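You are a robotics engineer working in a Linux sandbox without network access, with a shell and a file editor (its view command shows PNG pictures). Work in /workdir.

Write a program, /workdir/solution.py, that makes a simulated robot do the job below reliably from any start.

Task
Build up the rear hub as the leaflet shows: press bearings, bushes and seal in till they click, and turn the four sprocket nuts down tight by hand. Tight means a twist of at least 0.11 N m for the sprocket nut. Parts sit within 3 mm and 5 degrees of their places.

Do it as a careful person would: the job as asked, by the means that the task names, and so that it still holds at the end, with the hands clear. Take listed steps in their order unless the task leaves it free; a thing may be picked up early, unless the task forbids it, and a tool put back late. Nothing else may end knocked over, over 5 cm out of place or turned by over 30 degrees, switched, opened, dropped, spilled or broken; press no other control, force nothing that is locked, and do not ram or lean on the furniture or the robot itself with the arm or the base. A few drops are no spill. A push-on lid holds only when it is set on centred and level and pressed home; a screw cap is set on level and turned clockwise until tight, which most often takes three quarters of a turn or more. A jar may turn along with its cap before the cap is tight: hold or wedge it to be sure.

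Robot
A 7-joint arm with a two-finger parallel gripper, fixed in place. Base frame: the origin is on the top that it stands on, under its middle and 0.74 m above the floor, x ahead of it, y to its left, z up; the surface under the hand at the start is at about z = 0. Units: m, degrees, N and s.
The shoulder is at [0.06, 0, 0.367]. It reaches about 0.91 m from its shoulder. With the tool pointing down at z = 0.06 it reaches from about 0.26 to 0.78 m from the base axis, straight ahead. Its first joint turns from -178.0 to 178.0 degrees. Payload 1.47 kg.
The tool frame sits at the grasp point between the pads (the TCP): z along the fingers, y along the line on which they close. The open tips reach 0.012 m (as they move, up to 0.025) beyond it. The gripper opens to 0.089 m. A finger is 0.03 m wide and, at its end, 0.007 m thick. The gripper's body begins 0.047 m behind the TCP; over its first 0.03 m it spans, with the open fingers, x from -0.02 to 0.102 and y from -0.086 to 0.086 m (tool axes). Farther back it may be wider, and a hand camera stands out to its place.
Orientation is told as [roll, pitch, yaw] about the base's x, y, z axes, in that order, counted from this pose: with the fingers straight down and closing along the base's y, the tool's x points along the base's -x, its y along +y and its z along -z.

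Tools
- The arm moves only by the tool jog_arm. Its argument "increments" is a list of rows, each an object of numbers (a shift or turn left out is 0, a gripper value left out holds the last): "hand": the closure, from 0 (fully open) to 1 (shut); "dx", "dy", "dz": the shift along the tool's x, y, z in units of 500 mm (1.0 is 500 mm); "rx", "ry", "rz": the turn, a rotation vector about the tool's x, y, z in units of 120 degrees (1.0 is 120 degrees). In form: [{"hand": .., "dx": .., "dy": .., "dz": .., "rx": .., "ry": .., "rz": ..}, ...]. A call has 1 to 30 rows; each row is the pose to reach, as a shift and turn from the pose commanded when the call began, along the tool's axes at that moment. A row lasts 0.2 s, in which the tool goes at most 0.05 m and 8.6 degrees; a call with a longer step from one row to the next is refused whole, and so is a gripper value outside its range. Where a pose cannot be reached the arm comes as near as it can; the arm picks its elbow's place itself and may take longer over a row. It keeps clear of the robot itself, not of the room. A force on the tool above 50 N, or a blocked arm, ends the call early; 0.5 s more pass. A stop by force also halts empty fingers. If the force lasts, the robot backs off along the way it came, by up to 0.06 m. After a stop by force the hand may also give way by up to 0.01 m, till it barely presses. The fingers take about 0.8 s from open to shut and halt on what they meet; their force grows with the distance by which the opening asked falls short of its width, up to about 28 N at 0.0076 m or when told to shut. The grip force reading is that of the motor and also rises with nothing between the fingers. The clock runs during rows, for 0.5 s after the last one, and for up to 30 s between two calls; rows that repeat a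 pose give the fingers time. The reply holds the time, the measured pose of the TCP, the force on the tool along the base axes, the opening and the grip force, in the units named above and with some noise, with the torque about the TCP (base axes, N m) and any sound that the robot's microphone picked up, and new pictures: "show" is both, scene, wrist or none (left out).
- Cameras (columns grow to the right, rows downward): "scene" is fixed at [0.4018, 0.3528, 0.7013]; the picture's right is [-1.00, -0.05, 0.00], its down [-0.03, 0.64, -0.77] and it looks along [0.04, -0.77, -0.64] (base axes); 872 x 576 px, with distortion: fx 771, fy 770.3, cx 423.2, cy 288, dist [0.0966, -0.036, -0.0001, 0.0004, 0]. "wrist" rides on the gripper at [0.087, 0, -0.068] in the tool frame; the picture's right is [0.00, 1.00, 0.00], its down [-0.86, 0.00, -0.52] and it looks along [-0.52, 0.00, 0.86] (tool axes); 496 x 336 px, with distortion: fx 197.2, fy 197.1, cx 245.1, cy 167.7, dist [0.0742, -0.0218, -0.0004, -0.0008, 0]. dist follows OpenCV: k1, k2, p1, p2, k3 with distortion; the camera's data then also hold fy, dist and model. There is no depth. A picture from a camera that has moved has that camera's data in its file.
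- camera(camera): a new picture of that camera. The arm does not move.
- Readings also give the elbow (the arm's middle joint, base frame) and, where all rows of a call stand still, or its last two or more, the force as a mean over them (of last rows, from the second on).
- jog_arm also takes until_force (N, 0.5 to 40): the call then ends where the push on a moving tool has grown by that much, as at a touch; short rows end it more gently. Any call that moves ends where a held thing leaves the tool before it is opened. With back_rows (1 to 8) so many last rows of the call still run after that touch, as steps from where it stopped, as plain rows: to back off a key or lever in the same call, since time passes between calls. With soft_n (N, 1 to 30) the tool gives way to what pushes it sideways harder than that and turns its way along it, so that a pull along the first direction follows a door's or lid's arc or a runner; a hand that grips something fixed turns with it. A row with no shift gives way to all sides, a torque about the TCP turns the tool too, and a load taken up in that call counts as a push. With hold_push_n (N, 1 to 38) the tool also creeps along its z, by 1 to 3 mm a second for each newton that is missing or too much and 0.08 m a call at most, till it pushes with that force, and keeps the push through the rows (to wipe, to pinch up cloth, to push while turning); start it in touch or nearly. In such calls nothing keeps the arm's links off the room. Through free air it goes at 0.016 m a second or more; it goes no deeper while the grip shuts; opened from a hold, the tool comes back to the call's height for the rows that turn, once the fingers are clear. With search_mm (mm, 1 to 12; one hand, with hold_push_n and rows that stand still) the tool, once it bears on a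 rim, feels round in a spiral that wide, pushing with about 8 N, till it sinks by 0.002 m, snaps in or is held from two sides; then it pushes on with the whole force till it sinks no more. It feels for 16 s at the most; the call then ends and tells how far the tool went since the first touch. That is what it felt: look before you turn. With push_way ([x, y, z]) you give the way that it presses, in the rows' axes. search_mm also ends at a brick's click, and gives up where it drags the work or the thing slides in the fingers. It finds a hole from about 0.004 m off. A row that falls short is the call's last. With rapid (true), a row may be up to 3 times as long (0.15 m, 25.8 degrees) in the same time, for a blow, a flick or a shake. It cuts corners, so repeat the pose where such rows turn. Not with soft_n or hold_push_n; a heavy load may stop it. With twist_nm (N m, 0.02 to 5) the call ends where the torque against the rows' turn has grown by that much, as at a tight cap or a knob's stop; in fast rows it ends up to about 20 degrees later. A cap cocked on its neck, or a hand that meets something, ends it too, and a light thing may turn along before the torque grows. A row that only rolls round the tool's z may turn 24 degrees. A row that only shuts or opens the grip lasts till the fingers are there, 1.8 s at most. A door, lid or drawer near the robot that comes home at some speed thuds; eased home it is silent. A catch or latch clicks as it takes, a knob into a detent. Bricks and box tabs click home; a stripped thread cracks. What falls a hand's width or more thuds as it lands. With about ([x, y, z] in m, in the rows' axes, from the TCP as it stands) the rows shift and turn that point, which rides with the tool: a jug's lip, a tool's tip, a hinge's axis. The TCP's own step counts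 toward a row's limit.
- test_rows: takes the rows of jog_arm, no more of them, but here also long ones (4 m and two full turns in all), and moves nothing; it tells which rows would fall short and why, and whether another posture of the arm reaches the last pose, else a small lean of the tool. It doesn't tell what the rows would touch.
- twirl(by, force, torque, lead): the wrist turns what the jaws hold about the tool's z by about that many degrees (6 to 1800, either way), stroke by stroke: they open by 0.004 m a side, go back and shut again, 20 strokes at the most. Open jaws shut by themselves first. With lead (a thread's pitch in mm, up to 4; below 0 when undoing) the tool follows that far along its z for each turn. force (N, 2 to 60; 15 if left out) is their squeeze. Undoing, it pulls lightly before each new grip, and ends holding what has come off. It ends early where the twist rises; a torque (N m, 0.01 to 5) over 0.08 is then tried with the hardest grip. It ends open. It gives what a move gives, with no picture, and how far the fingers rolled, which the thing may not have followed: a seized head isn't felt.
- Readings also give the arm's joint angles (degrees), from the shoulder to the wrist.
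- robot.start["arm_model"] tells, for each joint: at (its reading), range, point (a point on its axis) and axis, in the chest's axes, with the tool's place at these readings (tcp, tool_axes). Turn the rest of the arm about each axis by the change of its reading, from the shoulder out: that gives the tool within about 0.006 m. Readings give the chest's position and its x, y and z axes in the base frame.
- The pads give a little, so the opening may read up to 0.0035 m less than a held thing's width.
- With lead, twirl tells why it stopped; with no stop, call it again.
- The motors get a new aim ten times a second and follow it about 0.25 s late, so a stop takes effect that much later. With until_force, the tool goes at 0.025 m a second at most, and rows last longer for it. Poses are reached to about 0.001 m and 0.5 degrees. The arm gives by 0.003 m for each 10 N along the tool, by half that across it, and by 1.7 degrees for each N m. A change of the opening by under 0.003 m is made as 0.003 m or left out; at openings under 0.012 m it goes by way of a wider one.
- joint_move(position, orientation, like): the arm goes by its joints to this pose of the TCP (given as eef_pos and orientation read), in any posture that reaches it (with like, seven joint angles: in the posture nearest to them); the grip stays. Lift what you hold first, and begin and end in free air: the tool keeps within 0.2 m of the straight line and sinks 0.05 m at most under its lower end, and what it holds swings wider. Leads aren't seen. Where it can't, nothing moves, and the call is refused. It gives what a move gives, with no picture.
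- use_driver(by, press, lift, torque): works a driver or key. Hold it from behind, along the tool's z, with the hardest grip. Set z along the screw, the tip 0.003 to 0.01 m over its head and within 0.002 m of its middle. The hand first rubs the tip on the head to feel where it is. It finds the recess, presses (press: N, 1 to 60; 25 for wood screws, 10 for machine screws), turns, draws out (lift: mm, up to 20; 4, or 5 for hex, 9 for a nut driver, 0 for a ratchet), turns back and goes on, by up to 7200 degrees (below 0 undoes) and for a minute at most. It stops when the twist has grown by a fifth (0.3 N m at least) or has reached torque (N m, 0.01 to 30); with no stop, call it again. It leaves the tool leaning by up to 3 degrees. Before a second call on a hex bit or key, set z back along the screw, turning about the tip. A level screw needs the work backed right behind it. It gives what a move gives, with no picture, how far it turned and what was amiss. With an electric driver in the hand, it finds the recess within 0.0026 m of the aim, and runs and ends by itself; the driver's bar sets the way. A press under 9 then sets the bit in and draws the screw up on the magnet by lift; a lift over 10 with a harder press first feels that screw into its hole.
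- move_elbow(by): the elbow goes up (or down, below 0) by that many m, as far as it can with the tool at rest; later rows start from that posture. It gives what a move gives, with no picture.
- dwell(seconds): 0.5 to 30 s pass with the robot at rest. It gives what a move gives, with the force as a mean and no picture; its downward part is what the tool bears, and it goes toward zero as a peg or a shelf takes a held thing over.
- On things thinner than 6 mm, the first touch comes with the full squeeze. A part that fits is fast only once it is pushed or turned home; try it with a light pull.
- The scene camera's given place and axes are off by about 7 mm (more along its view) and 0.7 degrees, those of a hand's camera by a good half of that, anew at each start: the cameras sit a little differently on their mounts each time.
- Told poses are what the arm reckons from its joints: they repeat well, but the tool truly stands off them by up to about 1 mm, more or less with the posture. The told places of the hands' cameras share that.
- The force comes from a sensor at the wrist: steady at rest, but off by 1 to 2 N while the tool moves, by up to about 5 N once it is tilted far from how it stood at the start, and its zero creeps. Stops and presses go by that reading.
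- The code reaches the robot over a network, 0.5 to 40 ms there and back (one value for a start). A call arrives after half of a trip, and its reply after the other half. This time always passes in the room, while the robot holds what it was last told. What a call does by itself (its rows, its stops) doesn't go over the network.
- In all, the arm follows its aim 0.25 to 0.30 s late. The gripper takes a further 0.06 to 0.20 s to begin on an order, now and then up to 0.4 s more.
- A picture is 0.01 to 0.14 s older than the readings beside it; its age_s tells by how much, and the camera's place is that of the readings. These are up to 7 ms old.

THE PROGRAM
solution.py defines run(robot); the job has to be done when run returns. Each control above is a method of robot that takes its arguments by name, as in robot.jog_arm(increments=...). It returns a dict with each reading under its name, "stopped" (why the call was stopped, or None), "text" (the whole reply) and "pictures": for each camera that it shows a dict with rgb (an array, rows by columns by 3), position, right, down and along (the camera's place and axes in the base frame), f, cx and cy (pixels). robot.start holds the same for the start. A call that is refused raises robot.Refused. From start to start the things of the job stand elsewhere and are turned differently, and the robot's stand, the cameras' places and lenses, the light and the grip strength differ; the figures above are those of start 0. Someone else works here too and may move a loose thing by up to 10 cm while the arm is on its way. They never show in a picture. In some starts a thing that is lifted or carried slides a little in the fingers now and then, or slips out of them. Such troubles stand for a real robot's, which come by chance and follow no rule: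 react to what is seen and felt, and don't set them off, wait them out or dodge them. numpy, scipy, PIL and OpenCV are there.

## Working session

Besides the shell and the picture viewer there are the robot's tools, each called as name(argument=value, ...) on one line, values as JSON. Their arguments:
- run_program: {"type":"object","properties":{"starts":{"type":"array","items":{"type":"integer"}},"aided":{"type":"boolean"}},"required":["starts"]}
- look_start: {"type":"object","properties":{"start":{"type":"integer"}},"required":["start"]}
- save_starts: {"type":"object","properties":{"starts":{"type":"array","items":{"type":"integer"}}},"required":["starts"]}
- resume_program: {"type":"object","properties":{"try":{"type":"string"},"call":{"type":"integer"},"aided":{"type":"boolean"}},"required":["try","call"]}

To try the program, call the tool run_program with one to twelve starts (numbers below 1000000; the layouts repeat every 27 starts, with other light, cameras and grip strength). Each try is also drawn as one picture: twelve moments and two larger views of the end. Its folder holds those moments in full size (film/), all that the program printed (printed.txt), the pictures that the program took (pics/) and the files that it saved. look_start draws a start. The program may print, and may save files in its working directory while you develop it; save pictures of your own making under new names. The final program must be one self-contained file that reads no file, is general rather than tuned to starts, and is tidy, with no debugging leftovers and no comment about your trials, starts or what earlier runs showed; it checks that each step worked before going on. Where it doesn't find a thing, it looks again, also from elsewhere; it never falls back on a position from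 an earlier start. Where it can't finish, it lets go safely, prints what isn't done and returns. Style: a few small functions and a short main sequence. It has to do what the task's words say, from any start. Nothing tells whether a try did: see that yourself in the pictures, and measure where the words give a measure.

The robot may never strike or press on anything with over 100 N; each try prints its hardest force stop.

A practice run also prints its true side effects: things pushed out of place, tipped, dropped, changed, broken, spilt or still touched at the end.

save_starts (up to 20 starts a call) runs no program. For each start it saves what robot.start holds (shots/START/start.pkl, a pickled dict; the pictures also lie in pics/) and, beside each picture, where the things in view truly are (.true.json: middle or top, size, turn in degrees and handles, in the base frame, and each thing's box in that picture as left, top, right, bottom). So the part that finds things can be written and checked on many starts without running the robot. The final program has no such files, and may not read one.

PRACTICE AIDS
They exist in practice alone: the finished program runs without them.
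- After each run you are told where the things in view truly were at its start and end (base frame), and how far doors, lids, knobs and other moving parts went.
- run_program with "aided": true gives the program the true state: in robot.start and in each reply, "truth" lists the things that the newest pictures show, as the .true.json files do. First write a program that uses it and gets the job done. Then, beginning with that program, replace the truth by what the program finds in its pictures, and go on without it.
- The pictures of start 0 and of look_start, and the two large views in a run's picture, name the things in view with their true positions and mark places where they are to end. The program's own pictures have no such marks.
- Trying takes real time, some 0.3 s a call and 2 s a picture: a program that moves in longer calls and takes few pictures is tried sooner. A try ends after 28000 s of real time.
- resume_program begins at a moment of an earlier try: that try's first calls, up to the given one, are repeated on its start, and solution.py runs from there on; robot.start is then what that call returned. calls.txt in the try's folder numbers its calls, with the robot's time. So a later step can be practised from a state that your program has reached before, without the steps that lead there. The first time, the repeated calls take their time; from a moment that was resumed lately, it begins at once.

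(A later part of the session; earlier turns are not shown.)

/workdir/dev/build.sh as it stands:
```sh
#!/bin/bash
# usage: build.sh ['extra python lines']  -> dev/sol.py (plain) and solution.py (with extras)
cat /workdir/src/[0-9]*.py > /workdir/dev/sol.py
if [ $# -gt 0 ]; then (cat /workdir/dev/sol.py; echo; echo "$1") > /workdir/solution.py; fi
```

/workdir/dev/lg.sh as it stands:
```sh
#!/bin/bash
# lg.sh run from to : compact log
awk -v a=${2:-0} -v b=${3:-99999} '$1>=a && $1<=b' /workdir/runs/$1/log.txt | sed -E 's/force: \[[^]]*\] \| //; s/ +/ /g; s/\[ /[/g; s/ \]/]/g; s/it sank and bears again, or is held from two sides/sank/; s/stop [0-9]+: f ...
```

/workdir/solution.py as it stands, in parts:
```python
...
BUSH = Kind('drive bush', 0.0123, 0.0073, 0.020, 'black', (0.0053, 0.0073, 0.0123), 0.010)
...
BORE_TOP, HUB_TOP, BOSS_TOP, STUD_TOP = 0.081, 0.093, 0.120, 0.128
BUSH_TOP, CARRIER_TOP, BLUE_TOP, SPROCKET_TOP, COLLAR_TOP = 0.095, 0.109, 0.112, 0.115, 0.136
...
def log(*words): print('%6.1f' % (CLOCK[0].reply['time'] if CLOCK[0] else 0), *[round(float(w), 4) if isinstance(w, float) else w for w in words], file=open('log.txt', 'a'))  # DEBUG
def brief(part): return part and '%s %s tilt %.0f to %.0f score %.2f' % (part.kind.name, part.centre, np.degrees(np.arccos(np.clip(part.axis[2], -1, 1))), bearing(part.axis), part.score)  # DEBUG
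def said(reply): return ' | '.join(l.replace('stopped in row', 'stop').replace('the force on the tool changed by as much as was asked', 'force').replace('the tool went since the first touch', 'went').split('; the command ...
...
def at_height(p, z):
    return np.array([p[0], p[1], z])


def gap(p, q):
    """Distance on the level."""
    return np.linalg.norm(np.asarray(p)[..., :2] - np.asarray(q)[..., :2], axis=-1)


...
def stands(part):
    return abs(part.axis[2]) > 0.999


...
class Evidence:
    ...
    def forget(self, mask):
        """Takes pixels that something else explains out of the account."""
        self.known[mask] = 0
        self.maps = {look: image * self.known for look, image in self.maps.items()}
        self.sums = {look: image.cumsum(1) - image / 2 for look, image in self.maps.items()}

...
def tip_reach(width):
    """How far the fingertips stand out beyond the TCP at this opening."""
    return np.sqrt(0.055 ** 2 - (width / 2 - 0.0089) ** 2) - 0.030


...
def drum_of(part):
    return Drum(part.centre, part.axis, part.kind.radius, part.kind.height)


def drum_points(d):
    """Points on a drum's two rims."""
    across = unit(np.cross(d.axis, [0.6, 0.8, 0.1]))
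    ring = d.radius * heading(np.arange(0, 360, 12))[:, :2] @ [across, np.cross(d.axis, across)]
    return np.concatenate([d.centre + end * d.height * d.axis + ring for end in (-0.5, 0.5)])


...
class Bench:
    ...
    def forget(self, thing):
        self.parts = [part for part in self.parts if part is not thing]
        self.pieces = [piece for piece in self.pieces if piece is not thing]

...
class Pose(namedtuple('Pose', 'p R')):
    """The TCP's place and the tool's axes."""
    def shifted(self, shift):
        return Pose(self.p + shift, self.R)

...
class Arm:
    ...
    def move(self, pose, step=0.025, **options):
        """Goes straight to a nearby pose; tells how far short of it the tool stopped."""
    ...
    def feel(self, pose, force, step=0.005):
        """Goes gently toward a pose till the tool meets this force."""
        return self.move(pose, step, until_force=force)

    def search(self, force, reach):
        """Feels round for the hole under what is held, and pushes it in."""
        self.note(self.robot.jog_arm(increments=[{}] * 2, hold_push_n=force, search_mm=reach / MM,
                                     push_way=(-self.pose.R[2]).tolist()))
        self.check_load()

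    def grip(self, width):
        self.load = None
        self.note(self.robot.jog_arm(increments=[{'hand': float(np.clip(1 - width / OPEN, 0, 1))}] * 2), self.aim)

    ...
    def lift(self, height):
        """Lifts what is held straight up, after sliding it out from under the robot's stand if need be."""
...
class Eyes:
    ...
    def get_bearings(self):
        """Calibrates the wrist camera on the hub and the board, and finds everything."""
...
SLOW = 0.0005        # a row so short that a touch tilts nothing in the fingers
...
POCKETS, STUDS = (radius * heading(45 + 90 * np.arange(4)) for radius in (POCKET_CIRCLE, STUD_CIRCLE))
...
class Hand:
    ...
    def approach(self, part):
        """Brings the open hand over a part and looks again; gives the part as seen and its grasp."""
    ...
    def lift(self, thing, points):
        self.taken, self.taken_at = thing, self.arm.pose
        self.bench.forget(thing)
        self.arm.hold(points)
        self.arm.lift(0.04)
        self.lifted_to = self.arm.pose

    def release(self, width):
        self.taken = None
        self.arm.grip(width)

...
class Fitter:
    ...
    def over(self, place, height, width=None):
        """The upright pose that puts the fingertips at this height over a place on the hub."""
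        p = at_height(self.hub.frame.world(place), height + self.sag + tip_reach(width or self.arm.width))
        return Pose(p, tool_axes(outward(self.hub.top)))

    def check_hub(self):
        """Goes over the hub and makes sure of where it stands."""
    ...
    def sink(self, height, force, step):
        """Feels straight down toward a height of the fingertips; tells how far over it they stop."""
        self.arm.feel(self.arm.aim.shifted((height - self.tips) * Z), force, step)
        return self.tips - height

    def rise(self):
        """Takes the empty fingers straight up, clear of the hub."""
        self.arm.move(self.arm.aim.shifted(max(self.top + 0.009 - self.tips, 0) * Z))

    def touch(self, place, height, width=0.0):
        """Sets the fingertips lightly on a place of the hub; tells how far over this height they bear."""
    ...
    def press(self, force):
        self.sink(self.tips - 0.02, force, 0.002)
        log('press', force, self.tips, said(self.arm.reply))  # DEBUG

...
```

```bash
cd /workdir; W=240 dev/lg.sh 028_start5 0 137; echo ....; W=240 dev/lg.sh 028_start5 452 700; tail -30 runs/028_start5/calls.txt | cut -c1-220
```

```text
 0.0 == -1 finding the parts call 0
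 5.6 hub roughly 0.695 [0.5444 0.1023 -1.9432] [-0. -0. -5. 0. 0. 0.]
 25.1 calibrated [0.5463 0.102 -1.5684] [0.5453 0.0519 358.4194] [-2.0912 -2.7917 -4.0212 -0.2609 0.7272 -0.1873]
 28.7 locate sprocket 0.8963 [-0.384 0.0979 -0.0031] yaw 358.4163 [true rocket off [0.4 -0.1 -35.] tilt 0 yaw -2.0]
 31.9 locate carrier 0.7363 [-0.1793 0.4243 0.0753] yaw 358.4947 [true arrier off [0.1 0.2 -43.] tilt 0 yaw -2.0]
 31.9 blue bearing [0.7433 -0.0035 0.025] tilt 0 to 0 score 0.49
 31.9 orange bearing [0.6686 -0.002 0.024] tilt 0 to 0 score 0.44
 31.9 dust seal [0.8716 0.0403 0.0179] tilt 39 to -3 score 0.72
 31.9 axle collar [0.5907 -0.0431 0.03] tilt 0 to 0 score 0.72
 31.9 drive bush [0.6369 -0.0684 0.028] tilt 0 to 0 score 1.31
 31.9 drive bush [0.8847 -0.1054 0.0123] tilt 90 to 0 score 1.01
 31.9 sprocket nut [0.4949 -0.104 0.0235] tilt 0 to 0 score 1.23
 31.9 drive bush [0.7117 -0.0955 0.028] tilt 0 to 0 score 1.03
 31.9 drive bush [0.7567 -0.0716 0.028] tilt 0 to 0 score 1.13
 31.9 sprocket nut [0.3384 -0.0414 0.0235] tilt 0 to 0 score 0.86
 31.9 sprocket nut [0.2887 -0.092 0.0235] tilt 0 to 0 score 0.93
 31.9 sprocket nut [0.3639 -0.0895 0.0235] tilt 0 to 0 score 0.96
 31.9 spacer tube [0.4794 -0.0434 0.043] tilt 0 to 0 score 1.47
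 31.9 == 0 spacer tube call 23
 38.9 confirm hub 0.7458 [-0.1942 -0.0973 0.0164] yaw -1.552 [true ar hub off [0.1 -0.1 -56.] tilt 0 yaw -2.0]
 45.3 touch off 0.2249 F
 46.0 grasp [0. 0. 0.038] facing 0.0 tilt 0.0 0.035 None
 51.4 refit 1 spacer tube [0.4795 -0.0434 0.043] tilt 0 to 0 score 1.73 [0.1 0. 0.] [true r tube off [0.5 0.6 0.] tilt 0 yaw 175.0]
 56.2 closed short 0.0002 w 0.022 27.9 [0.1, 0.0, 0.4]
 59.9 posture [11.8285 9.0142 0.0001 128.7234 0.0015 42.2549 -0.0148] [4.3 7.6 3.7 130.5 -1. 42.2 1.1] the held thing left the tool; the commanded pose is now the measured one
 59.9 lost load 0.0 22.8 [0.5074 0.063 0.2004] .0
 59.9 AGAIN the part slipped out of the fingers
 71.0 blue bearing [0.7439 -0.0037 0.025] tilt 0 to 0 score 0.50
 71.0 orange bearing [0.6677 -0.0018 0.024] tilt 0 to 0 score 0.44
 71.0 dust seal [0.8713 0.0405 0.0176] tilt 38 to -4 score 0.72
 71.0 axle collar [0.5906 -0.0433 0.03] tilt 0 to 0 score 0.75
 71.0 spacer tube [0.5169 0.0328 0.029] tilt 90 to 35 score 0.68
 71.0 drive bush [0.8846 -0.1054 0.0123] tilt 90 to 0 score 1.19
 71.0 drive bush [0.6366 -0.0686 0.028] tilt 0 to 0 score 1.36
 71.0 drive bush [0.7571 -0.0717 0.028] tilt 0 to 0 score 1.37
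 71.0 drive bush [0.712 -0.0952 0.028] tilt 0 to 0 score 1.00
 71.0 sprocket nut [0.4943 -0.1036 0.0235] tilt 0 to 0 score 0.87
 71.0 sprocket nut [0.3639 -0.089 0.0235] tilt 0 to 0 score 1.03
 71.0 sprocket nut [0.2887 -0.092 0.0235] tilt 0 to 0 score 0.97
 71.0 sprocket nut [0.3385 -0.0414 0.0235] tilt 0 to 0 score 0.89
 77.5 confirm hub 0.7404 [0.1793 -0.3185 -0.0188] yaw -1.5708 [true ar hub off [0.3 -0.4 -56.] tilt 0 yaw -2.0]
 83.8 touch off -0.1 F
 90.1 refit 2 spacer tube [0.5041 0.0237 0.043] tilt 0 to 0 score 0.93 [-12.8 -9.1 14.] [true r tube off [0.1 0.7 0.] tilt 0 yaw -142.0]
 90.1 grasp [0.009 -0. 0.028] facing 60.0 tilt 10.0 0.035 10
 99.0 refit 1 spacer tube [0.5039 0.0236 0.043] tilt 0 to 0 score 1.18 [-0.1 -0.1 0.] [true r tube off [-0.1 0.6 0.] tilt 0 yaw -142.0]
 99.0 refit 3 spacer tube [0.504 0.0236 0.043] tilt 0 to 0 score 1.01 [0. 0. 0.] [true r tube off [-0. 0.6 0.] tilt 0 yaw -142.0]
 104.2 closed short 0.0003 w 0.022 28.3 [0.2, -0.6, 0.8]
 110.1 stood down spacer tube [0.4382 -0.0202 0.043] tilt 0 to -0 score 1.00 short 0.0001 w 0.022
 112.6 grasp [0. 0. 0.038] facing 0.0 tilt 0.0 0.035 None
 115.7 refit 1 spacer tube [0.4387 -0.0209 0.043] tilt 0 to 0 score 1.65 [0.5 -0.7 0.] [true r tube off [0.7 0.1 0.] tilt 0 yaw 152.0]
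 120.2 closed short 0.0003 w 0.022 28.0 [0.6, -0.1, 0.4]
 124.9 confirm hub 0.7373 [0.1443 0.4811 0.0106] yaw -1.5602 [true ar hub off [0.5 0. -56.] tilt 0 yaw -2.0]
 130.9 lowered spacer tube sunk 2.9848 force: [0.2, -0.4, -0.7]
 134.0 on, short 0.3152 F
 136.1 == 1 orange bearing call 94
 136.1 grasp [0. 0. 0.0214] facing 0.0 tilt 0.0 0.053 None
....
 452.0 touch off 0.1 F
 452.9 == 7 blue bearing call 288
 452.9 grasp [0. 0. 0.02] facing 0.0 tilt 0.0 0.06 None
 459.9 refit 1 blue bearing [0.7438 -0.0038 0.025] tilt 0 to 0 score 0.37 [0.1 0. 0.] [true earing off [0.8 0.2 -0.] tilt 0 yaw -2.0]
 465.1 closed short 0.0004 w 0.046 28.1 [-0.3, -0.3, -0.4]
 466.4 stopped stopped in row 5: the held thing left the tool; the commanded pose is now the measured one
 466.4 lost load 0.0188 2.1 [0.7436 -0.0034 0.0878] 9, 0.2, 55.4, 0.2]
 466.4 AGAIN the part slipped out of the fingers
 478.5 blue bearing [0.7437 -0.0043 0.025] tilt 0 to 0 score 0.48
 478.5 dust seal [0.8722 0.0395 0.0179] tilt 39 to 2 score 0.72
 478.5 axle collar [0.5909 -0.0429 0.03] tilt 0 to 0 score 0.78
 478.5 sprocket nut [0.495 -0.1038 0.0235] tilt 0 to 0 score 0.93
 478.5 sprocket nut [0.3637 -0.0892 0.0235] tilt 0 to 0 score 1.03
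 478.5 sprocket nut [0.2889 -0.0917 0.0235] tilt 0 to 0 score 0.97
 478.5 sprocket nut [0.3384 -0.0412 0.0235] tilt 0 to 0 score 0.92
 478.5 grasp [0. 0. 0.02] facing 0.0 tilt 0.0 0.06 None
 488.9 refit 1 blue bearing [0.7444 -0.004 0.025] tilt 0 to 0 score 0.40 [0.7 0.3 0.] [true earing off [0.4 0. -0.] tilt 0 yaw -1.0]
 494.2 closed short 0.0007 w 0.0456 27.5 [-0.1, -0.2, -0.4]
 500.3 confirm hub 0.7561 [-0.582 0.0555 0.03] yaw -1.5226 [true ar hub off [0.1 -0. -56.] tilt 0 yaw -2.0]
 506.6 lowered blue bearing sunk 2.5394 force: [0.1, -0.6, -1.2]
 508.7 on, short -0.6394 F
 519.0 touch off 1.7 F
 521.6 HEARD snap
 521.6 press 34 0.1123 heard: snap | F
 522.5 == 8 dust seal call 330
 528.6 refit 2 dust seal [0.8721 0.0404 0.0165] tilt 34 to 5 score 0.73 [-0.1 0.9 -1.4] [true t seal off [0.1 0.4 -0.5] tilt 39 yaw -95.0]
 528.6 grasp [-0.012 0. 0.02] facing 2.4 tilt 30.0 0.054 60
 536.3 refit 1 dust seal [0.8722 0.041 0.0162] tilt 33 to -14 score 0.66 [0.1 0.5 -0.3] [true t seal off [0.2 1. -0.8] tilt 39 yaw -95.0]
 536.3 refit 3 dust seal [0.872 0.0405 0.0165] tilt 34 to 5 score 0.69 [-0.2 -0.5 0.3] [true t seal off [0. 0.5 -0.5] tilt 39 yaw -95.0]
 541.3 closed short 0.0009 w 0.042 5.3 [1.0, -0.3, 1.3]
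 551.2 stood down dust seal [0.4382 -0.0202 0.022] tilt 0 to 0 score 1.00 short -0.0014 w 0.0416
 554.1 grasp [0. 0. 0.022] facing 0.0 tilt 0.0 0.06 None
 562.0 refit 1 dust seal [0.4394 -0.02 0.022] tilt 0 to 0 score 0.70 [1.2 0.3 0.] [true t seal off [1.4 0. 0.] tilt 0 yaw -15.0]
 566.8 closed short 0.0003 w 0.0424 4.3 [0.2, -0.5, 0.5]
 572.9 confirm hub 0.7722 [0.3388 -0.1401 0.0532] yaw -1.4694 [true ar hub off [0.5 -0.2 -56.] tilt 0 yaw -2.0]
 580.0 lowered dust seal sunk 2.2791 force: [0.0, -0.2, -0.8]
 581.6 on, short -0.5791 F
 590.0 touch off 1.4861 F
 592.5 HEARD snap
 592.5 press 34 0.1207 heard: snap | F
 593.2 == 9 sprocket call 371
 595.7 confirm hub 0.7459 [-0.0818 -0.0116 -0.0367] yaw -1.5062 [true ar hub off [0.4 -0.2 -56.] tilt 0 yaw -2.0]
 599.8 confirm sprocket 0.8949 [0.2774 0.0574 -0.0684] yaw 358.3479 [true rocket off [0.6 -0.1 -35.] tilt 0 yaw -2.0]
 604.0 closed short 0.0005 w 0.05 27.8 [-0.9, -0.2, 2.1]
 608.9 HEARD pop
 608.9 posture [6.1234 13.4415 -0.0195 122.5876 -0.2393 44.1883 7.7228] [9.2 9.9 -1.6 126.1 -0.2 44. -3.3] the held thing left the tool; the commanded pose is now the measured one
 608.9 lost load 0.0044 2.3 [0.5272 0.062 0.2072] nger_force: 2.3
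 608.9 AGAIN the part slipped out of the fingers
 610.0 HEARD snap
 612.4 confirm hub 0.7158 [-0.1102 0.5625 -0.2101] yaw -1.7163 [true ar hub off [0.3 0.4 -56.] tilt 0 yaw -2.0]
 616.6 confirm sprocket 0.1442 [3.9771 -1.0381 0.6539] yaw 359.0018 [true rocket off [-148.4 -31.1 -88.] tilt 70 yaw -105.0]
 618.8 locate sprocket 0.1843 [-58.3597 51.3229 -19.0508] yaw 339.297 [true rocket off [-210.7 21.3 -88.] tilt 70 yaw -105.0]
 621.0 locate sprocket 0.1465 [-4.0495 27.9253 5.066] yaw 363.4139 [true rocket off [-156.4 -2.1 -88.] tilt 70 yaw -105.0]
 624.6 locate sprocket 0.177 [-0.6026 -30.2941 -0.0507] yaw 358.2972 [true rocket off [-153. -60.4 -88.] tilt 70 yaw -105.0]
 627.6 locate sprocket 0.1641 [-77.4445 -11.4372 1.5176] yaw 359.8655 [true rocket off [-229.8 -41.5 -88.] tilt 70 yaw -105.0]
369 593.2 s jog_arm
370 594.8 s jog_arm
371 595.7 s joint_move
372 595.7 s camera
373 596.7 s jog_arm
374 598.9 s joint_move
375 599.8 s joint_move
376 599.9 s camera
377 602.6 s jog_arm
378 604.0 s jog_arm
379 605.5 s jog_arm
380 606.8 s joint_move
381 608.9 s joint_move
382 610.0 s jog_arm
383 611.6 s jog_arm
384 612.4 s joint_move
385 612.4 s camera
386 613.4 s jog_arm
387 615.6 s joint_move
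388 616.6 s joint_move
389 616.6 s camera
390 618.8 s joint_move
391 618.8 s camera
392 621.0 s joint_move
393 621.0 s camera
394 624.6 s joint_move
395 624.7 s camera
396 627.6 s joint_move
397 627.6 s camera
398 628.8 s jog_arm
```

View /workdir/runs/028_start5/film.png

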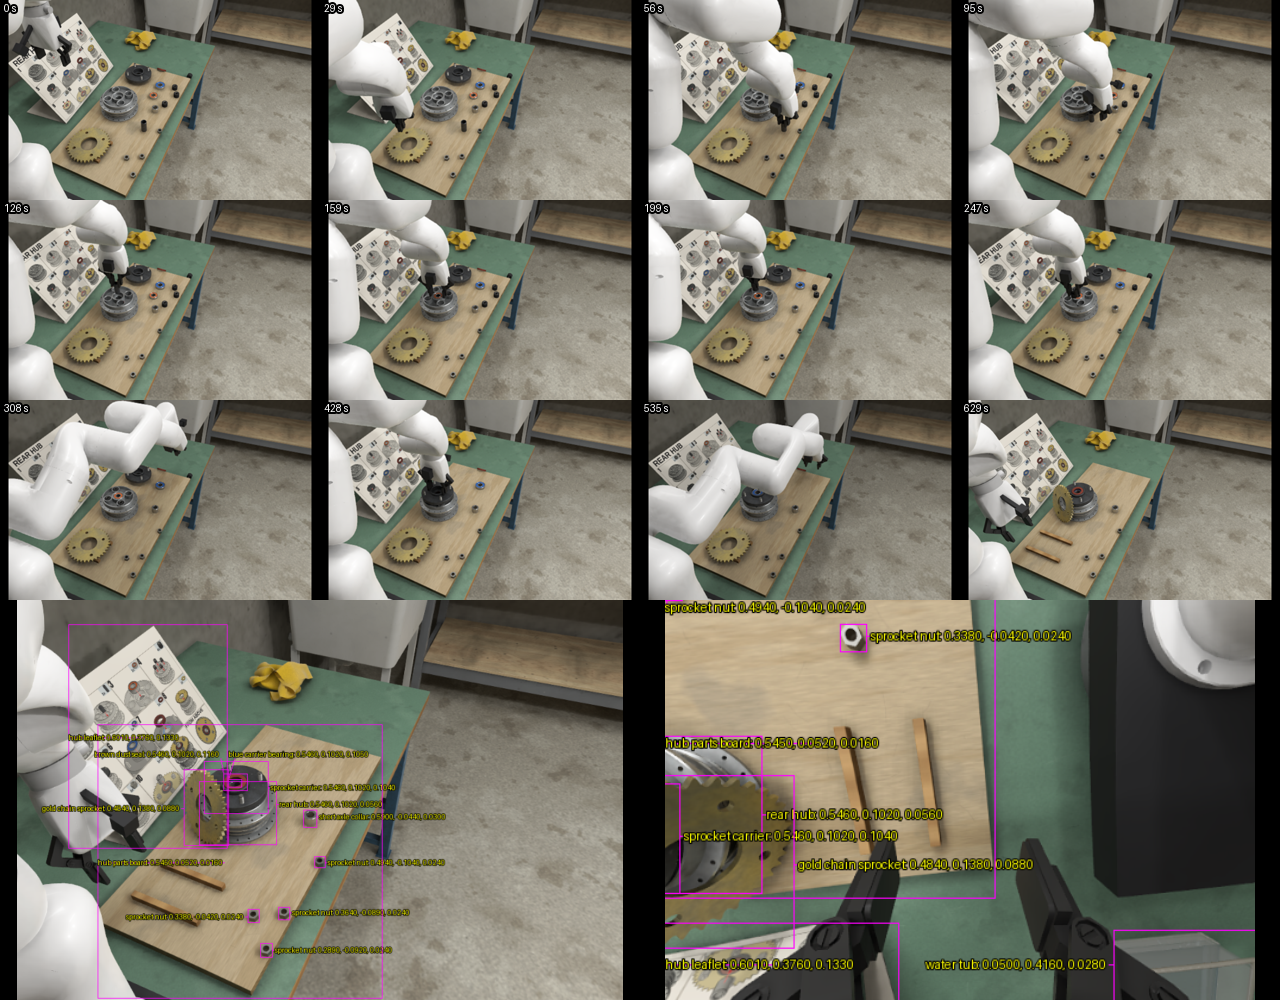

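```bash
cd /workdir; W=240 dev/lg.sh 028_start3 32 33; W=240 dev/lg.sh 028_start3 178 352; echo; W=240 dev/lg.sh 028_start3 492 562;  W=240 dev/lg.sh 028_start3 1428 1600
```

```text
 32.7 locate carrier 0.7369 [1.0717 0.5821 -0.0823] yaw 178.7801 [true arrier off [0.8 0.8 -43.] tilt 0 yaw 179.0]
 32.7 blue bearing [0.3659 0.0061 0.025] tilt 0 to 0 score 0.36
 32.7 orange bearing [0.4413 0.004 0.024] tilt 0 to 0 score 0.46
 32.7 dust seal [0.2878 0.0075 0.022] tilt 0 to 0 score 0.73
 32.7 axle collar [0.6753 0.1381 0.014] tilt 90 to 84 score 0.97
 32.7 sprocket nut [0.7588 0.1145 0.0092] tilt 90 to 96 score 0.73
 32.7 drive bush [0.4662 0.1303 0.0123] tilt 90 to 178 score 1.01
 32.7 drive bush [0.5219 0.1106 0.028] tilt 0 to 0 score 0.94
 32.7 drive bush [0.3531 0.0742 0.028] tilt 0 to 0 score 1.40
 32.7 sprocket nut [0.8119 0.0979 0.0235] tilt 0 to 0 score 1.11
 32.7 sprocket nut [0.6209 0.0457 0.0235] tilt 0 to 0 score 1.14
 32.7 drive bush [0.2481 0.074 0.028] tilt 0 to 0 score 1.23
 32.7 sprocket nut [0.7219 0.0409 0.0235] tilt 0 to 0 score 1.06
 32.7 spacer tube [0.5541 0.0543 0.043] tilt 0 to 0 score 1.59
 32.7 == 0 spacer tube call 23
 178.3 == 4 drive bush call 115
 178.3 grasp [-0. 0. 0.0204] facing 0.0 tilt -15.0 0.0376 -15
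 185.0 refit 1 drive bush [0.2498 0.0744 0.028] tilt 0 to 0 score 1.31 [1.7 0.5 0.] [true e bush off [0.8 0.4 -0.] tilt 0 yaw 48.0]
 189.7 closed short 0.0006 w 0.0245 28.3 [0.0, 0.5, 0.0]
 195.6 stood down drive bush [0.4467 0.0292 0.028] tilt 0 to -180 score 1.00 short -0.0002 w 0.0245
 199.1 grasp [0. 0. 0.0249] facing 0.0 tilt 0.0 0.0376 None
 202.2 refit 1 drive bush [0.4464 0.0289 0.028] tilt 0 to 0 score 1.42 [-0.3 -0.3 0.] [true e bush off [0.4 -0.1 -0.] tilt 0 yaw 34.0]
 206.9 closed short 0.0002 w 0.0241 28.2 [0.0, 0.5, -0.1]
 211.4 confirm hub 0.7637 [0.0796 -0.1683 -0.0278] yaw -1.2128 [true ar hub off [-0.2 -0.5 -56.] tilt 0 yaw 179.0]
 217.8 lowered drive bush sunk 2.3346 force: [0.7, 0.2, 1.4]
 220.7 on, short 0.3654 F
 227.7 touch off 1.3 F
 230.4 HEARD snap
 230.4 press 34 0.095 heard: snap | F
 231.3 == 5 drive bush call 147
 238.2 refit 2 drive bush [0.4649 0.1321 0.0123] tilt 90 to -93 score 1.17 [-1.2 1.8 0.] [true e bush off [-1.1 0.1 0.3] tilt 90 yaw -2.0]
 238.2 grasp [-0.009 -0. 0.0189] facing 69.4348 tilt 55.0 0.0376 -15
 248.1 refit 1 drive bush [0.4657 0.1321 0.0123] tilt 90 to -89 score 1.20 [0.8 0. 0.] [true e bush off [-0.3 0.1 0.3] tilt 90 yaw -2.0]
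 248.1 refit 3 drive bush [0.4652 0.1321 0.0123] tilt 90 to -93 score 1.17 [-0.5 0. 0.] [true e bush off [-0.8 0.1 0.3] tilt 90 yaw -2.0]
 251.8 closed short 0.0239 w 0.0381 0.0 [-0.1, 0.7, 1.1]
 253.8 AGAIN the fingers missed the drive bush
 266.8 blue bearing [0.3664 0.0054 0.025] tilt 0 to 0 score 0.51
 266.8 dust seal [0.2886 0.0075 0.022] tilt 0 to 0 score 0.72
 266.8 axle collar [0.6759 0.1376 0.014] tilt 90 to 84 score 0.92
 266.8 sprocket nut [0.7593 0.1142 0.0092] tilt 90 to 92 score 0.79
 266.8 drive bush [0.4672 0.1321 0.0123] tilt 90 to 179 score 1.07
 266.8 sprocket nut [0.812 0.098 0.0235] tilt 0 to 0 score 0.94
 266.8 sprocket nut [0.6218 0.0454 0.0235] tilt 0 to 0 score 1.11
 266.8 sprocket nut [0.7224 0.041 0.0235] tilt 0 to 0 score 1.08
 277.1 refit 2 drive bush [0.4672 0.1326 0.0123] tilt 90 to 179 score 1.04 [0. 0.5 0.] [true e bush off [1.2 0.6 0.3] tilt 90 yaw -2.0]
 277.1 grasp [-0.003 0. 0.022] facing 70.715 tilt 0.0 0.033 5
 284.8 refit 1 drive bush [0.4657 0.1328 0.0123] tilt 90 to -91 score 1.22 [-1.6 0.3 0.] [true e bush off [-0.3 0.8 0.3] tilt 90 yaw -2.0]
 284.8 refit 3 drive bush [0.4654 0.1323 0.0123] tilt 90 to -93 score 1.18 [-0.2 -0.5 0.] [true e bush off [-0.6 0.3 0.3] tilt 90 yaw -2.0]
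 284.8 grasp [0.003 -0. 0.0234] facing -110.5788 tilt -30.0 0.0376 40
 293.3 refit 1 drive bush [0.4644 0.1288 0.0123] tilt 90 to -90 score 0.63 [-1. -3.6 0.] [true e bush off [-1.6 -3.2 0.3] tilt 90 yaw -2.0]
 293.3 refit 4 drive bush [0.4654 0.1321 0.0123] tilt 90 to -94 score 0.98 [1. 3.3 0.] [true e bush off [-0.6 0.1 0.3] tilt 90 yaw -2.0]
 299.4 closed short 0.0004 w 0.0248 27.7 [-0.2, 0.1, 0.0]
 308.3 stood down drive bush [0.4467 0.0292 0.028] tilt 0 to 0 score 1.00 short -0.0001 w 0.0248
 311.0 grasp [0. 0. 0.0249] facing 0.0 tilt 0.0 0.0376 None
 316.0 refit 1 drive bush [0.4436 0.0289 0.028] tilt 0 to 0 score 1.44 [-3.1 -0.3 0.] [true e bush off [0.6 -0.1 -0.] tilt 180 yaw 58.0]
 320.8 closed short 0.0007 w 0.0248 27.6 [0.1, 0.1, -0.1]
 325.4 confirm hub 0.779 [0.0938 -0.0139 0.0129] yaw -1.2 [true ar hub off [-0.1 -0.5 -56.] tilt 0 yaw 179.0]
 331.9 lowered drive bush sunk 3.3134 force: [0.0, 0.1, -0.2]
 334.9 on, short 0.0866 F
 342.1 touch off 0.0 F
 344.8 press 34 0.0949 F
 347.7 press 38 0.0949 F
 350.5 press 40 0.0949 F
 351.4 == 6 carrier call 217

 492.2 == 9 sprocket call 296
 494.8 confirm hub 0.7515 [-0.0608 -0.3686 0.0219] yaw -1.1556 [true ar hub off [0.1 -0.4 -56.] tilt 0 yaw 179.0]
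 499.2 confirm sprocket 0.8519 [-1.7347 -1.0149 0.0286] yaw 178.7333 [true rocket off [-2.6 -1.7 -35.] tilt 0 yaw 179.0]
 503.9 closed short 0.0011 w 0.05 27.4 [2.0, 0.6, 0.9]
 505.5 stopped stopped in row 5: the held thing left the tool; the commanded pose is now the measured one
 505.5 lost load 0.0123 2.7 [0.7261 -0.1012 0.1048] , 54.7, 81.6]
 505.5 AGAIN the part slipped out of the fingers
 512.1 confirm hub 0.761 [0.3921 0.1609 -0.0419] yaw -1.1974 [true ar hub off [0.5 -0.2 -56.] tilt 0 yaw 179.0]
 517.8 confirm sprocket 0.8866 [-7.5609 0.7284 0.4154] yaw 179.1486 [true rocket off [-0.1 -0.9 -35.] tilt 0 yaw 179.0]
 519.8 confirm sprocket 0.8916 [-0.0503 -0.1306 -0.0527] yaw 179.0959 [true rocket off [-0.2 -1.1 -35.] tilt 0 yaw 179.0]
 524.5 closed short 0.0005 w 0.0497 27.5 [0.0, 0.6, 0.6]
 539.0 entered sprocket [0.321 -0.1504 2.3751] force: [0.0, 0.2, -6.4]
 540.6 mounted sprocket [0.121 -0.6504 -0.2249] force: [-0.8, 0.7, -2.9]
 551.6 touch off 0.0 F
 560.6 touch off 0.1 F
 561.4 == 10 sprocket nut call 338
 561.4 grasp [0. 0. 0.025] facing 0.0 tilt 0.0 0.0314 None
1428.7 == 14 axle collar call 503
1435.6 refit 2 axle collar [0.6749 0.1371 0.014] tilt 90 to 86 score 1.02 [-1. -0.5 0.] [true collar off [-1.1 -0.9 0.] tilt 90 yaw 175.0]
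1435.6 grasp [-0.003 0. 0.0203] facing 73.6777 tilt -30.0 0.041 55
1441.2 refit 1 axle collar [0.6759 0.1366 0.014] tilt 90 to 85 score 1.32 [1. -0.5 0.] [true collar off [-0.1 -1.4 0.] tilt 90 yaw 175.0]
1441.2 refit 3 axle collar [0.6754 0.1371 0.014] tilt 90 to 84 score 1.10 [-0.5 0.5 0.] [true collar off [-0.6 -0.9 0.] tilt 90 yaw 175.0]
1446.7 closed short 0.0009 w 0.0273 27.8 [-0.2, 0.5, -0.5]
1450.0 refused it found no way there; nothing moved [0.4455 0.0595 0.12] [36.3626 28.9968 -3.7072 126.6313 -50.8856 66.9735 155.4425]
1459.8 stood down axle collar [0.447 0.0442 0.03] tilt 0 to -180 score 1.00 short -0.0011 w 0.0273
1462.5 grasp [0. 0. 0.0268] facing 0.0 tilt 0.0 0.041 None
1469.7 refit 1 axle collar [0.4482 0.0416 0.03] tilt 0 to 0 score 0.64 [1.2 -2.5 0.] [true collar off [1.2 -0.4 0.] tilt 0 yaw 81.0]
1474.6 closed short 0.0003 w 0.0269 28.1 [-0.7, 0.1, 0.2]
1476.3 stopped stopped in row 5: the held thing left the tool; the commanded pose is now the measured one
1476.3 lost load 0.0 21.8 [0.4471 0.0416 0.1066] 6, 21.8, 0.3]
1476.3 AGAIN the part slipped out of the fingers
1487.9 axle collar [0.4549 0.0044 0.032] tilt 90 to -85 score 1.09
1496.8 refit 2 axle collar [0.4546 0.0044 0.032] tilt 90 to -83 score 0.82 [-0.2 0. 0.] [true collar off [0.6 -0.6 0.] tilt 90 yaw 6.0]
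1496.8 grasp [0. 0. 0.0249] facing 6.8575 tilt 0.0 0.037 5
1503.1 refit 1 axle collar [0.4536 0.0049 0.032] tilt 90 to -90 score 0.79 [-1. 0.5 0.] [true collar off [-0.4 -0.1 0.] tilt 90 yaw 6.0]
1503.1 refit 3 axle collar [0.4546 0.0044 0.032] tilt 90 to -83 score 0.78 [1. -0.5 0.] [true collar off [0.6 -0.6 0.] tilt 90 yaw 6.0]
1508.3 closed short 0.0004 w 0.0241 27.9 [-0.1, 0.2, -0.3]
1513.6 stood down axle collar [0.447 0.0442 0.032] tilt 90 to -83 score 1.00 short -0.0003 w 0.0241
1521.5 refit 2 axle collar [0.4224 0.041 0.03] tilt 0 to 0 score 0.70 [-24.5 -3.1 -2.] [true collar off [-0.6 0. -2.] tilt 90 yaw -174.0]
1521.5 grasp [0. 0. 0.0268] facing 0.0 tilt 0.0 0.041 None
1526.4 refit 1 axle collar [0.422 0.0412 0.032] tilt 90 to 89 score 0.83 [-0.5 0.1 2.] [true collar off [-1. 0.2 0.] tilt 90 yaw -174.0]
1526.4 refit 3 axle collar [0.4227 0.0409 0.032] tilt 90 to 95 score 0.81 [0.8 -0.3 0.] [true collar off [-0.3 -0.1 0.] tilt 90 yaw -174.0]
1526.4 grasp [0. -0. 0.0218] facing -91.4377 tilt 50.0 0.041 -35
1532.8 refit 1 axle collar [0.423 0.0407 0.032] tilt 90 to 99 score 0.70 [0.3 -0.3 0.] [true collar off [-0. -0.3 0.] tilt 90 yaw -174.0]
1532.8 refit 4 axle collar [0.4227 0.0407 0.032] tilt 90 to 96 score 0.77 [-0.3 0. 0.] [true collar off [-0.3 -0.3 0.] tilt 90 yaw -174.0]
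1538.7 closed short 0.0006 w 0.0273 27.8 [0.2, 0.7, -0.4]
1548.6 stood down axle collar [0.447 0.0442 0.03] tilt 0 to -180 score 1.00 short -0.0013 w 0.0273
1551.3 grasp [0. 0. 0.0268] facing 0.0 tilt 0.0 0.041 None
1555.4 refit 1 axle collar [0.4475 0.0443 0.03] tilt 0 to 0 score 0.66 [0.5 0.1 0.] [true collar off [0.5 0.3 0.] tilt 180 yaw -69.0]
1560.2 closed short 0.001 w 0.0273 28.1 [-0.2, 0.3, -0.4]
1566.7 confirm hub 0.8626 [0.3057 -0.2166 1.5113] yaw 0.1194 [true ar hub off [-0.1 -0.6 -56.] tilt 0 yaw 179.0]
1573.2 lowered axle collar sunk 2.6194 F
1576.2 on, short 0.3806 F
1583.6 touch off -0.1 F
1585.0 press 10 0.1363 F
```

```bash
cd /workdir; for f in runs/02[3-8]*/log.txt; do awk -v f=$f '/ closed short/{t=$1;n++} /== /{s=$4" "$5} /lost load/{print f, "lift", n, s, "after", $1-t, $6,$7,$8,$9}' $f; done; for f in runs/028*/log.txt; do echo $f $(grep -c "closed short" $f); done
```

```text
runs/023_start8/log.txt lift 1 spacer tube after 1.4 [ 0.4741 -0.4528 0.1298]
runs/023_start8/log.txt lift 18 sprocket call after 1.4 [ 0.3616 -0.1035 0.1038]
runs/023_start8/log.txt lift 21 sprocket nut after 18.7 [ 0.4812 -0.1674 0.1959]
runs/027_start8/log.txt lift 6   after 1.5 [ 0.363 -0.104 0.104]
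runs/028_start11/log.txt lift 4 drive bush after 4 [0.3832 0.3993 0.1544] ngles:
runs/028_start11/log.txt lift 12 dust seal after 2.2 [0.4647 0.386 0.0937] [-0.01,
runs/028_start25/log.txt lift 8 drive bush after 2.4 [0.4654 0.4016 0.16 ]
runs/028_start25/log.txt lift 11 blue bearing after 1.4 [0.5012 0.4749 0.0901] 9.2,
runs/028_start25/log.txt lift 12 blue bearing after 1.5 [0.501 0.4777 0.0947] .6,
runs/028_start3/log.txt lift 14 sprocket call after 1.6 [ 0.7261 -0.1012 0.1048]
runs/028_start3/log.txt lift 23 axle collar after 1.7 [0.4471 0.0416 0.1066] 6,
runs/028_start5/log.txt lift 1 spacer tube after 3.7 [0.5074 0.063 0.2004] .0
runs/028_start5/log.txt lift 13 blue bearing after 1.3 [ 0.7436 -0.0034 0.0878]
runs/028_start5/log.txt lift 17 sprocket call after 4.9 [0.5272 0.062 0.2072] nger_force:
runs/028_start0/log.txt 21
runs/028_start11/log.txt 24
runs/028_start12/log.txt 24
runs/028_start13/log.txt 19
runs/028_start24/log.txt 24
runs/028_start25/log.txt 25
runs/028_start26/log.txt 23
runs/028_start3/log.txt 26
runs/028_start4/log.txt 19
runs/028_start5/log.txt 17
```

```bash
cd /workdir; W=200 dev/lg.sh 028_start11 145 215 | grep -v -E "nut|seal|collar|blue"; echo; W=200 dev/lg.sh 028_start25 262 335 | grep -v -E "nut|seal|collar|blue"; cat dev/tr5.py | head -40
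```

```text
 146.8 refit 1 drive bush [0.5693 0.3881 0.028] tilt 0 to 0 score 1.38 [0.9 -0.7 0.] [true e bush off [0.3 0.1 -0.] tilt 0 yaw -46.0]
 151.6 closed short 0.0007 w 0.0246 28.3 [0.0, 0.1, 0.4]
 155.6 HEARD thud
 155.6 posture [57.8543 8.3903 -0.0006 138.9918 -0.0031 32.6183 -0.0042] [50.3 22.5 0.6 118.3 0.1 38.9 -0.1] the held thing left the tool; the commanded pose is now the measured one
 155.6 lost load 0.0 23.1 [0.3832 0.3993 0.1544] ngles: [50.3, 22.5, 0.6, 118.3, 0.1, 38.9, -0.1]
 155.6 AGAIN the part slipped out of the fingers
 167.2 drive bush [0.4274 0.4023 0.028] tilt 0 to 0 score 1.53
 167.2 drive bush [0.6953 0.522 0.01] tilt 0 to 0 score 1.10
 167.2 drive bush [0.5696 0.4385 0.028] tilt 0 to 0 score 1.29
 167.2 spacer tube [0.3763 0.6754 0.011] tilt 90 to 140 score 0.60
 167.2 grasp [0. 0. 0.0249] facing 0.0 tilt 0.0 0.0376 None
 177.4 refit 1 drive bush [0.4278 0.4028 0.028] tilt 0 to 0 score 1.38 [0.4 0.5 0.] [true e bush off [0.8 -0.2 -0.] tilt 0 yaw -10.0]
 182.9 closed short 0.0001 w 0.025 28.1 [-0.2, 0.3, 0.5]
 186.7 confirm hub 0.7673 [-0.1471 -0.262 0.056] yaw -40.6824 [true ar hub off [-0.9 -0.6 -56.] tilt 0 yaw 49.0]
 192.7 lowered drive bush sunk 1.6069 force: [0.6, 0.6, 1.6]
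 195.8 on, short 0.1931 F
 202.5 touch off 1.1 F
 205.1 HEARD snap
 205.1 press 34 0.0949 heard: snap | F
 205.8 == 4 drive bush call 138
 205.8 grasp [0. 0. 0.0249] facing 0.0 tilt 0.0 0.0376 None
 212.6 refit 1 drive bush [0.5705 0.4388 0.028] tilt 0 to 0 score 1.42 [0.9 0.3 0.] [true e bush off [0.5 -0.2 -0.] tilt 0 yaw 49.0]

 263.3 refit 1 drive bush [0.4655 0.4021 0.028] tilt 0 to 0 score 1.41 [0.4 0.7 0.] [true e bush off [0.5 0.1 -0.] tilt 0 yaw -132.0]
 268.1 closed short 0.0005 w 0.024 27.6 [0.2, -0.3, -0.3]
 270.5 lost load 0.024 1.2 [0.4654 0.4016 0.16] 
 270.5 AGAIN the part slipped out of the fingers
 272.1 HEARD thud
 281.8 drive bush [0.4647 0.4011 0.028] tilt 0 to 0 score 1.50
 281.8 grasp [0. 0. 0.0249] facing 0.0 tilt 0.0 0.0376 None
 290.1 refit 1 drive bush [0.4649 0.4023 0.028] tilt 0 to 0 score 1.40 [0.2 1.2 0.] [true e bush off [-0.1 1.3 -0.] tilt 0 yaw -144.0]
 294.9 closed short 0.0006 w 0.0245 27.5 [-0.1, -0.3, 0.0]
 298.9 confirm hub 0.7911 [0.2533 0.4353 0.1369] yaw 46.7831 [true ar hub off [0.5 1. -56.] tilt 0 yaw 47.0]
 305.2 lowered drive bush sunk 3.2228 force: [-0.1, -0.5, -0.3]
 307.8 on, short 0.3772 F
 314.8 touch off 1.5 F
 317.3 HEARD snap
 317.3 press 34 0.0953 heard: snap | F
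 318.0 == 6 carrier call 206
 320.8 confirm hub 0.7825 [-0.6884 -0.3231 -0.0592] yaw 46.7239 [true ar hub off [-0.2 0.6 -56.] tilt 0 yaw 47.0]
 324.4 confirm carrier 0.7628 [-0.1701 0.0842 -0.0166] yaw 46.6908 [true arrier off [0.1 0.4 -43.] tilt 0 yaw 47.0]
 329.1 closed short 0.0008 w 0.058 27.4 [0.5, 0.8, 0.1]
RESUME='023_start8';FIRST=6;SAG=-0.0002
def TRIAL(f):
    arm,eyes=f.arm,f.eyes
    def tell(tag,name):
        r=arm.robot.camera(camera='wrist')
        log(tag,arm.reply['moment'],dict(arm.sounds),[(t['centre'],t['tilt'],t['yaw']) for t in r['truth'] if t['name'].endswith(name) and t['centre'][2]>.05])
    f.fit_carrier(); tell('on','carrier')
    for dy in (1.3,-1.3,1.8):
        if arm.sounds['pop']>arm.sounds['snap']: break
        arm.grip(0.067); arm.move(f.over(CENTRE,0.14,0.058)); arm.move(Pose(arm.aim.p,tool_axes(f.hub.frame.yaw-90)))
        arm.feel(arm.aim.shifted(-0.029*Z),5); arm.grip(0); arm.move(arm.aim.shifted(dy*MM*Y)); arm.move(arm.aim.shifted(0.006*Z),step=0.003); arm.grip(0.067); tell('popped','carrier'); f.rise()
    f.press_flat('carrier',CARRIER_TOP); log('holds',f.all_hold()); tell('mended','carrier')
    for name,step in f.steps()[7:12]:
        log('==',name); persist(step,f.hand)
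        if 'nut' in name:
            place=STUDS[0] if len(f.hub.outline[0])>len(WHEEL_OUTLINE[0])-40 else STUDS[1]
            arm.grip(0.028); arm.move(f.over(place,f.top+0.009)); f.sink(NUT_GRIP,4,0.002); arm.grip(0); tell('gripped %.4f'%arm.width,'nut')
            for sign in (1,)*8+(-1,)*8 if place[0]>0 else ():
                arm.move(Pose(arm.aim.p,arm.aim.R@turn(Z,3*sign))); arm.note(arm.robot.dwell(seconds=0.5),arm.aim); tell('turn %d %.1f'%(sign,bearing(arm.pose.R[:,0])),'nut')
            arm.grip(0.028); f.rise()
```

```bash
cd /workdir; cp -r src dev/src_ctx6a
cat > dev/tr6.py <<'E'
def TRIAL(f):
    arm,eyes,hand=f.arm,f.eyes,f.hand
    eyes.get_bearings()
    f.check_hub(); f.sag+=f.touch(0.026*X,HUB_TOP); f.rise(); log('sag',f.sag)
    def tell(tag):
        r=arm.robot.camera(camera='wrist')
        T=[t for t in r['truth'] if t['name'].endswith('bush')]
        t=min(T,key=lambda t:gap(np.array(t['centre']),arm.pose.p)) if T else None
        log(tag,'tips %.1f'%(arm.tips*1e3),'w',arm.width,arm.reply['finger_force'],t and (t['centre'],t['tilt']))
    todo=sorted([p for p in f.bench.parts if p.kind is BUSH and stands(p)],key=lambda p:p.axis[2])
    for part,place,d in zip(todo,POCKETS,(0.0028,0.0028,0.0024,0.0020)):
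      try:
        log('=== d',d,brief(part))
        part,grasp=hand.approach(part._replace(axis=Z) if False else part) if part.axis[2]>0 else (None,None)
        if part is None:
            part=todo[0]; f.bench.forget(part); part=part._replace(axis=Z); f.bench.parts.append(part); part,grasp=hand.approach(part)
        top=part.centre[2]+0.01
        def at(z,w): return Pose(at_height(part.centre,z+tip_reach(w)),grasp.pose.R)
        arm.grip(0); arm.move(at(top+0.005,0)); arm.feel(at(top-0.004,0),3,2*SLOW); felt=arm.tips; log('top felt',(felt-top)*1e3)
        arm.move(at(felt+0.003,0)); arm.grip(0.034); arm.move(at(felt-d,0.0246),step=0.003); arm.grip(0)
        depth=felt-arm.tips; log('depth',depth*1e3); tell('gripped')
        hand.lift(part,drum_points(drum_of(part))); tell('lifted')
        f.check_hub(); tell('over')
        arm.move(f.over(place,f.tips)); at_rim=HUB_TOP+0.02-depth
        f.sink(at_rim+0.003,4,0.005); f.sink(at_rim-0.003,2,SLOW); log('sunk',(at_rim-f.tips)*1e3,said(arm.reply)); tell('in')
        if f.tips>at_rim-0.001: arm.search(3,0.004); log('search',(f.tips-HUB_TOP)*1e3,said(arm.reply))
        f.sink(HUB_TOP-0.002,3,2*SLOW); log('down',(f.tips-HUB_TOP)*1e3,said(arm.reply)); tell('down')
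        n=arm.sounds['snap']; f.press(34); tell('pressed')
        if arm.sounds['snap']==n:
            arm.move(arm.aim.shifted(0.03*Z),step=0.004); tell('pulled')
            f.sink(HUB_TOP-0.002,3,2*SLOW)
        hand.release(0.034); log('again',f.touch(place,BUSH_TOP)); f.press(34); f.rise()
      except Trouble as e:
        log('trouble',e); hand.taken=None; arm.grip(0.034); arm.move(arm.pose.shifted(0.05*Z))
E
dev/build.sh "$(cat dev/tr6.py)"; python -c "import ast;ast.parse(open('/workdir/solution.py').read())"
```

```text
(no output)
```

run_program(starts=[12,1], aided=true)

```text
start 12: the program ran to its end; ended at 169 s after 104 calls; force stops 0; side effects: none; picture: runs/029_start12/film.png
truly, at the start (base frame, m): rear hub middle [0.522, 0.04, 0.056], turned -96.0 degrees; dark spacer tube middle [0.617, -0.112, 0.043], turned 38.0 degrees; sprocket carrier middle [0.764, 0.034, 0.043], turned 1.0 degrees; short axle collar middle [0.554, -0.223, 0.014], turned 5.0 degrees; gold chain sprocket middle [0.33, -0.001, 0.035], turned 1.0 degrees; orange wheel bearing middle [0.672, -0.093, 0.024], turned 1.0 degrees; rubber drive bush middle [0.605, -0.249, 0.01], turned 147.0 degrees; rubber drive bush middle [0.71, -0.217, 0.01], turned -64.0 degrees; rubber drive bush middle [0.731, -0.163, 0.028], turned -120.0 degrees; rubber drive bush middle [0.843, -0.238, 0.01], turned -51.0 degrees; blue carrier bearing middle [0.747, -0.091, 0.025], turned 1.0 degrees; brown dust seal middle [0.865, -0.077, 0.022], turned -50.0 degrees; sprocket nut middle [0.274, -0.164, 0.024], turned 1.0 degrees; sprocket nut middle [0.343, -0.221, 0.006], turned -97.0 degrees; sprocket nut middle [0.411, -0.191, 0.024], turned -121.0 degrees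; sprocket nut middle [0.504, -0.213, 0.009], turned -178.0 degrees
truly, at the end (base frame, m): rear hub middle [0.522, 0.04, 0.056], turned -96.0 degrees; dark spacer tube middle [0.617, -0.112, 0.043], turned 38.0 degrees; sprocket carrier middle [0.764, 0.034, 0.043], turned 1.0 degrees; short axle collar middle [0.554, -0.223, 0.014], turned 5.0 degrees; gold chain sprocket middle [0.33, -0.001, 0.035], turned 1.0 degrees; orange wheel bearing middle [0.672, -0.093, 0.024], turned 1.0 degrees; rubber drive bush middle [0.605, -0.249, 0.01], turned 147.0 degrees; rubber drive bush middle [0.71, -0.217, 0.01], turned -62.0 degrees; rubber drive bush middle [0.734, -0.159, 0.028], turned -118.0 degrees; rubber drive bush middle [0.522, 0.085, 0.087], turned 9.0 degrees; blue carrier bearing middle [0.747, -0.091, 0.025], turned 1.0 degrees; brown dust seal middle [0.865, -0.077, 0.022], turned -50.0 degrees; sprocket nut middle [0.274, -0.164, 0.024], turned 1.0 degrees; sprocket nut middle [0.343, -0.221, 0.006], turned -97.0 degrees; sprocket nut middle [0.411, -0.191, 0.024], turned -121.0 degrees; sprocket nut middle [0.504, -0.213, 0.009], turned -178.0 degrees

start 1: the program ran to its end; ended at 166 s after 113 calls; force stops 0; side effects: hub bush on the floor; picture: runs/029_start1/film.png
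truly, at the start (base frame, m): rear hub middle [0.39, -0.307, 0.056], turned -45.0 degrees; dark spacer tube middle [0.351, -0.581, 0.025], turned 83.0 degrees; sprocket carrier middle [0.564, -0.444, 0.043], turned -45.0 degrees; short axle collar middle [0.219, -0.459, 0.014], turned 136.0 degrees; gold chain sprocket middle [0.237, -0.156, 0.035], turned -45.0 degrees; orange wheel bearing middle [0.409, -0.466, 0.024], turned -45.0 degrees; rubber drive bush middle [0.34, -0.462, 0.028], turned -6.0 degrees; rubber drive bush middle [0.395, -0.543, 0.028], turned -130.0 degrees; rubber drive bush middle [0.425, -0.578, 0.028], turned -45.0 degrees; rubber drive bush middle [0.508, -0.702, 0.01], turned -169.0 degrees; blue carrier bearing middle [0.462, -0.519, 0.025], turned -45.0 degrees; brown dust seal middle [0.591, -0.567, 0.018], turned 120.0 degrees; sprocket nut middle [0.129, -0.224, 0.024], turned 165.0 degrees; sprocket nut middle [0.121, -0.269, 0.024], turned -45.0 degrees; sprocket nut middle [0.133, -0.335, 0.024], turned 162.0 degrees; sprocket nut middle [0.233, -0.379, 0.024], turned 25.0 degrees
truly, at the end (base frame, m): rear hub middle [0.39, -0.307, 0.056], turned -45.0 degrees; dark spacer tube middle [0.351, -0.581, 0.025], turned 83.0 degrees; sprocket carrier middle [0.564, -0.444, 0.043], turned -45.0 degrees; short axle collar middle [0.219, -0.459, 0.014], turned 136.0 degrees; gold chain sprocket middle [0.237, -0.156, 0.035], turned -45.0 degrees; orange wheel bearing middle [0.409, -0.466, 0.024], turned -45.0 degrees; rubber drive bush middle [0.34, -0.462, 0.028], turned -6.0 degrees; rubber drive bush middle [0.39, -0.549, 0.028], turned -134.0 degrees; rubber drive bush middle [0.425, -0.579, 0.028], turned -46.0 degrees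; rubber drive bush middle [-0.22, -0.208, -0.728], turned -13.0 degrees; blue carrier bearing middle [0.462, -0.519, 0.025], turned -45.0 degrees; brown dust seal middle [0.591, -0.567, 0.018], turned 120.0 degrees; sprocket nut middle [0.121, -0.27, 0.024], turned -45.0 degrees; sprocket nut middle [0.133, -0.335, 0.024], turned 162.0 degrees; sprocket nut middle [0.233, -0.379, 0.024], turned 25.0 degrees; hub parts board middle [0.355, -0.343, 0.016], turned -45.0 degrees
```

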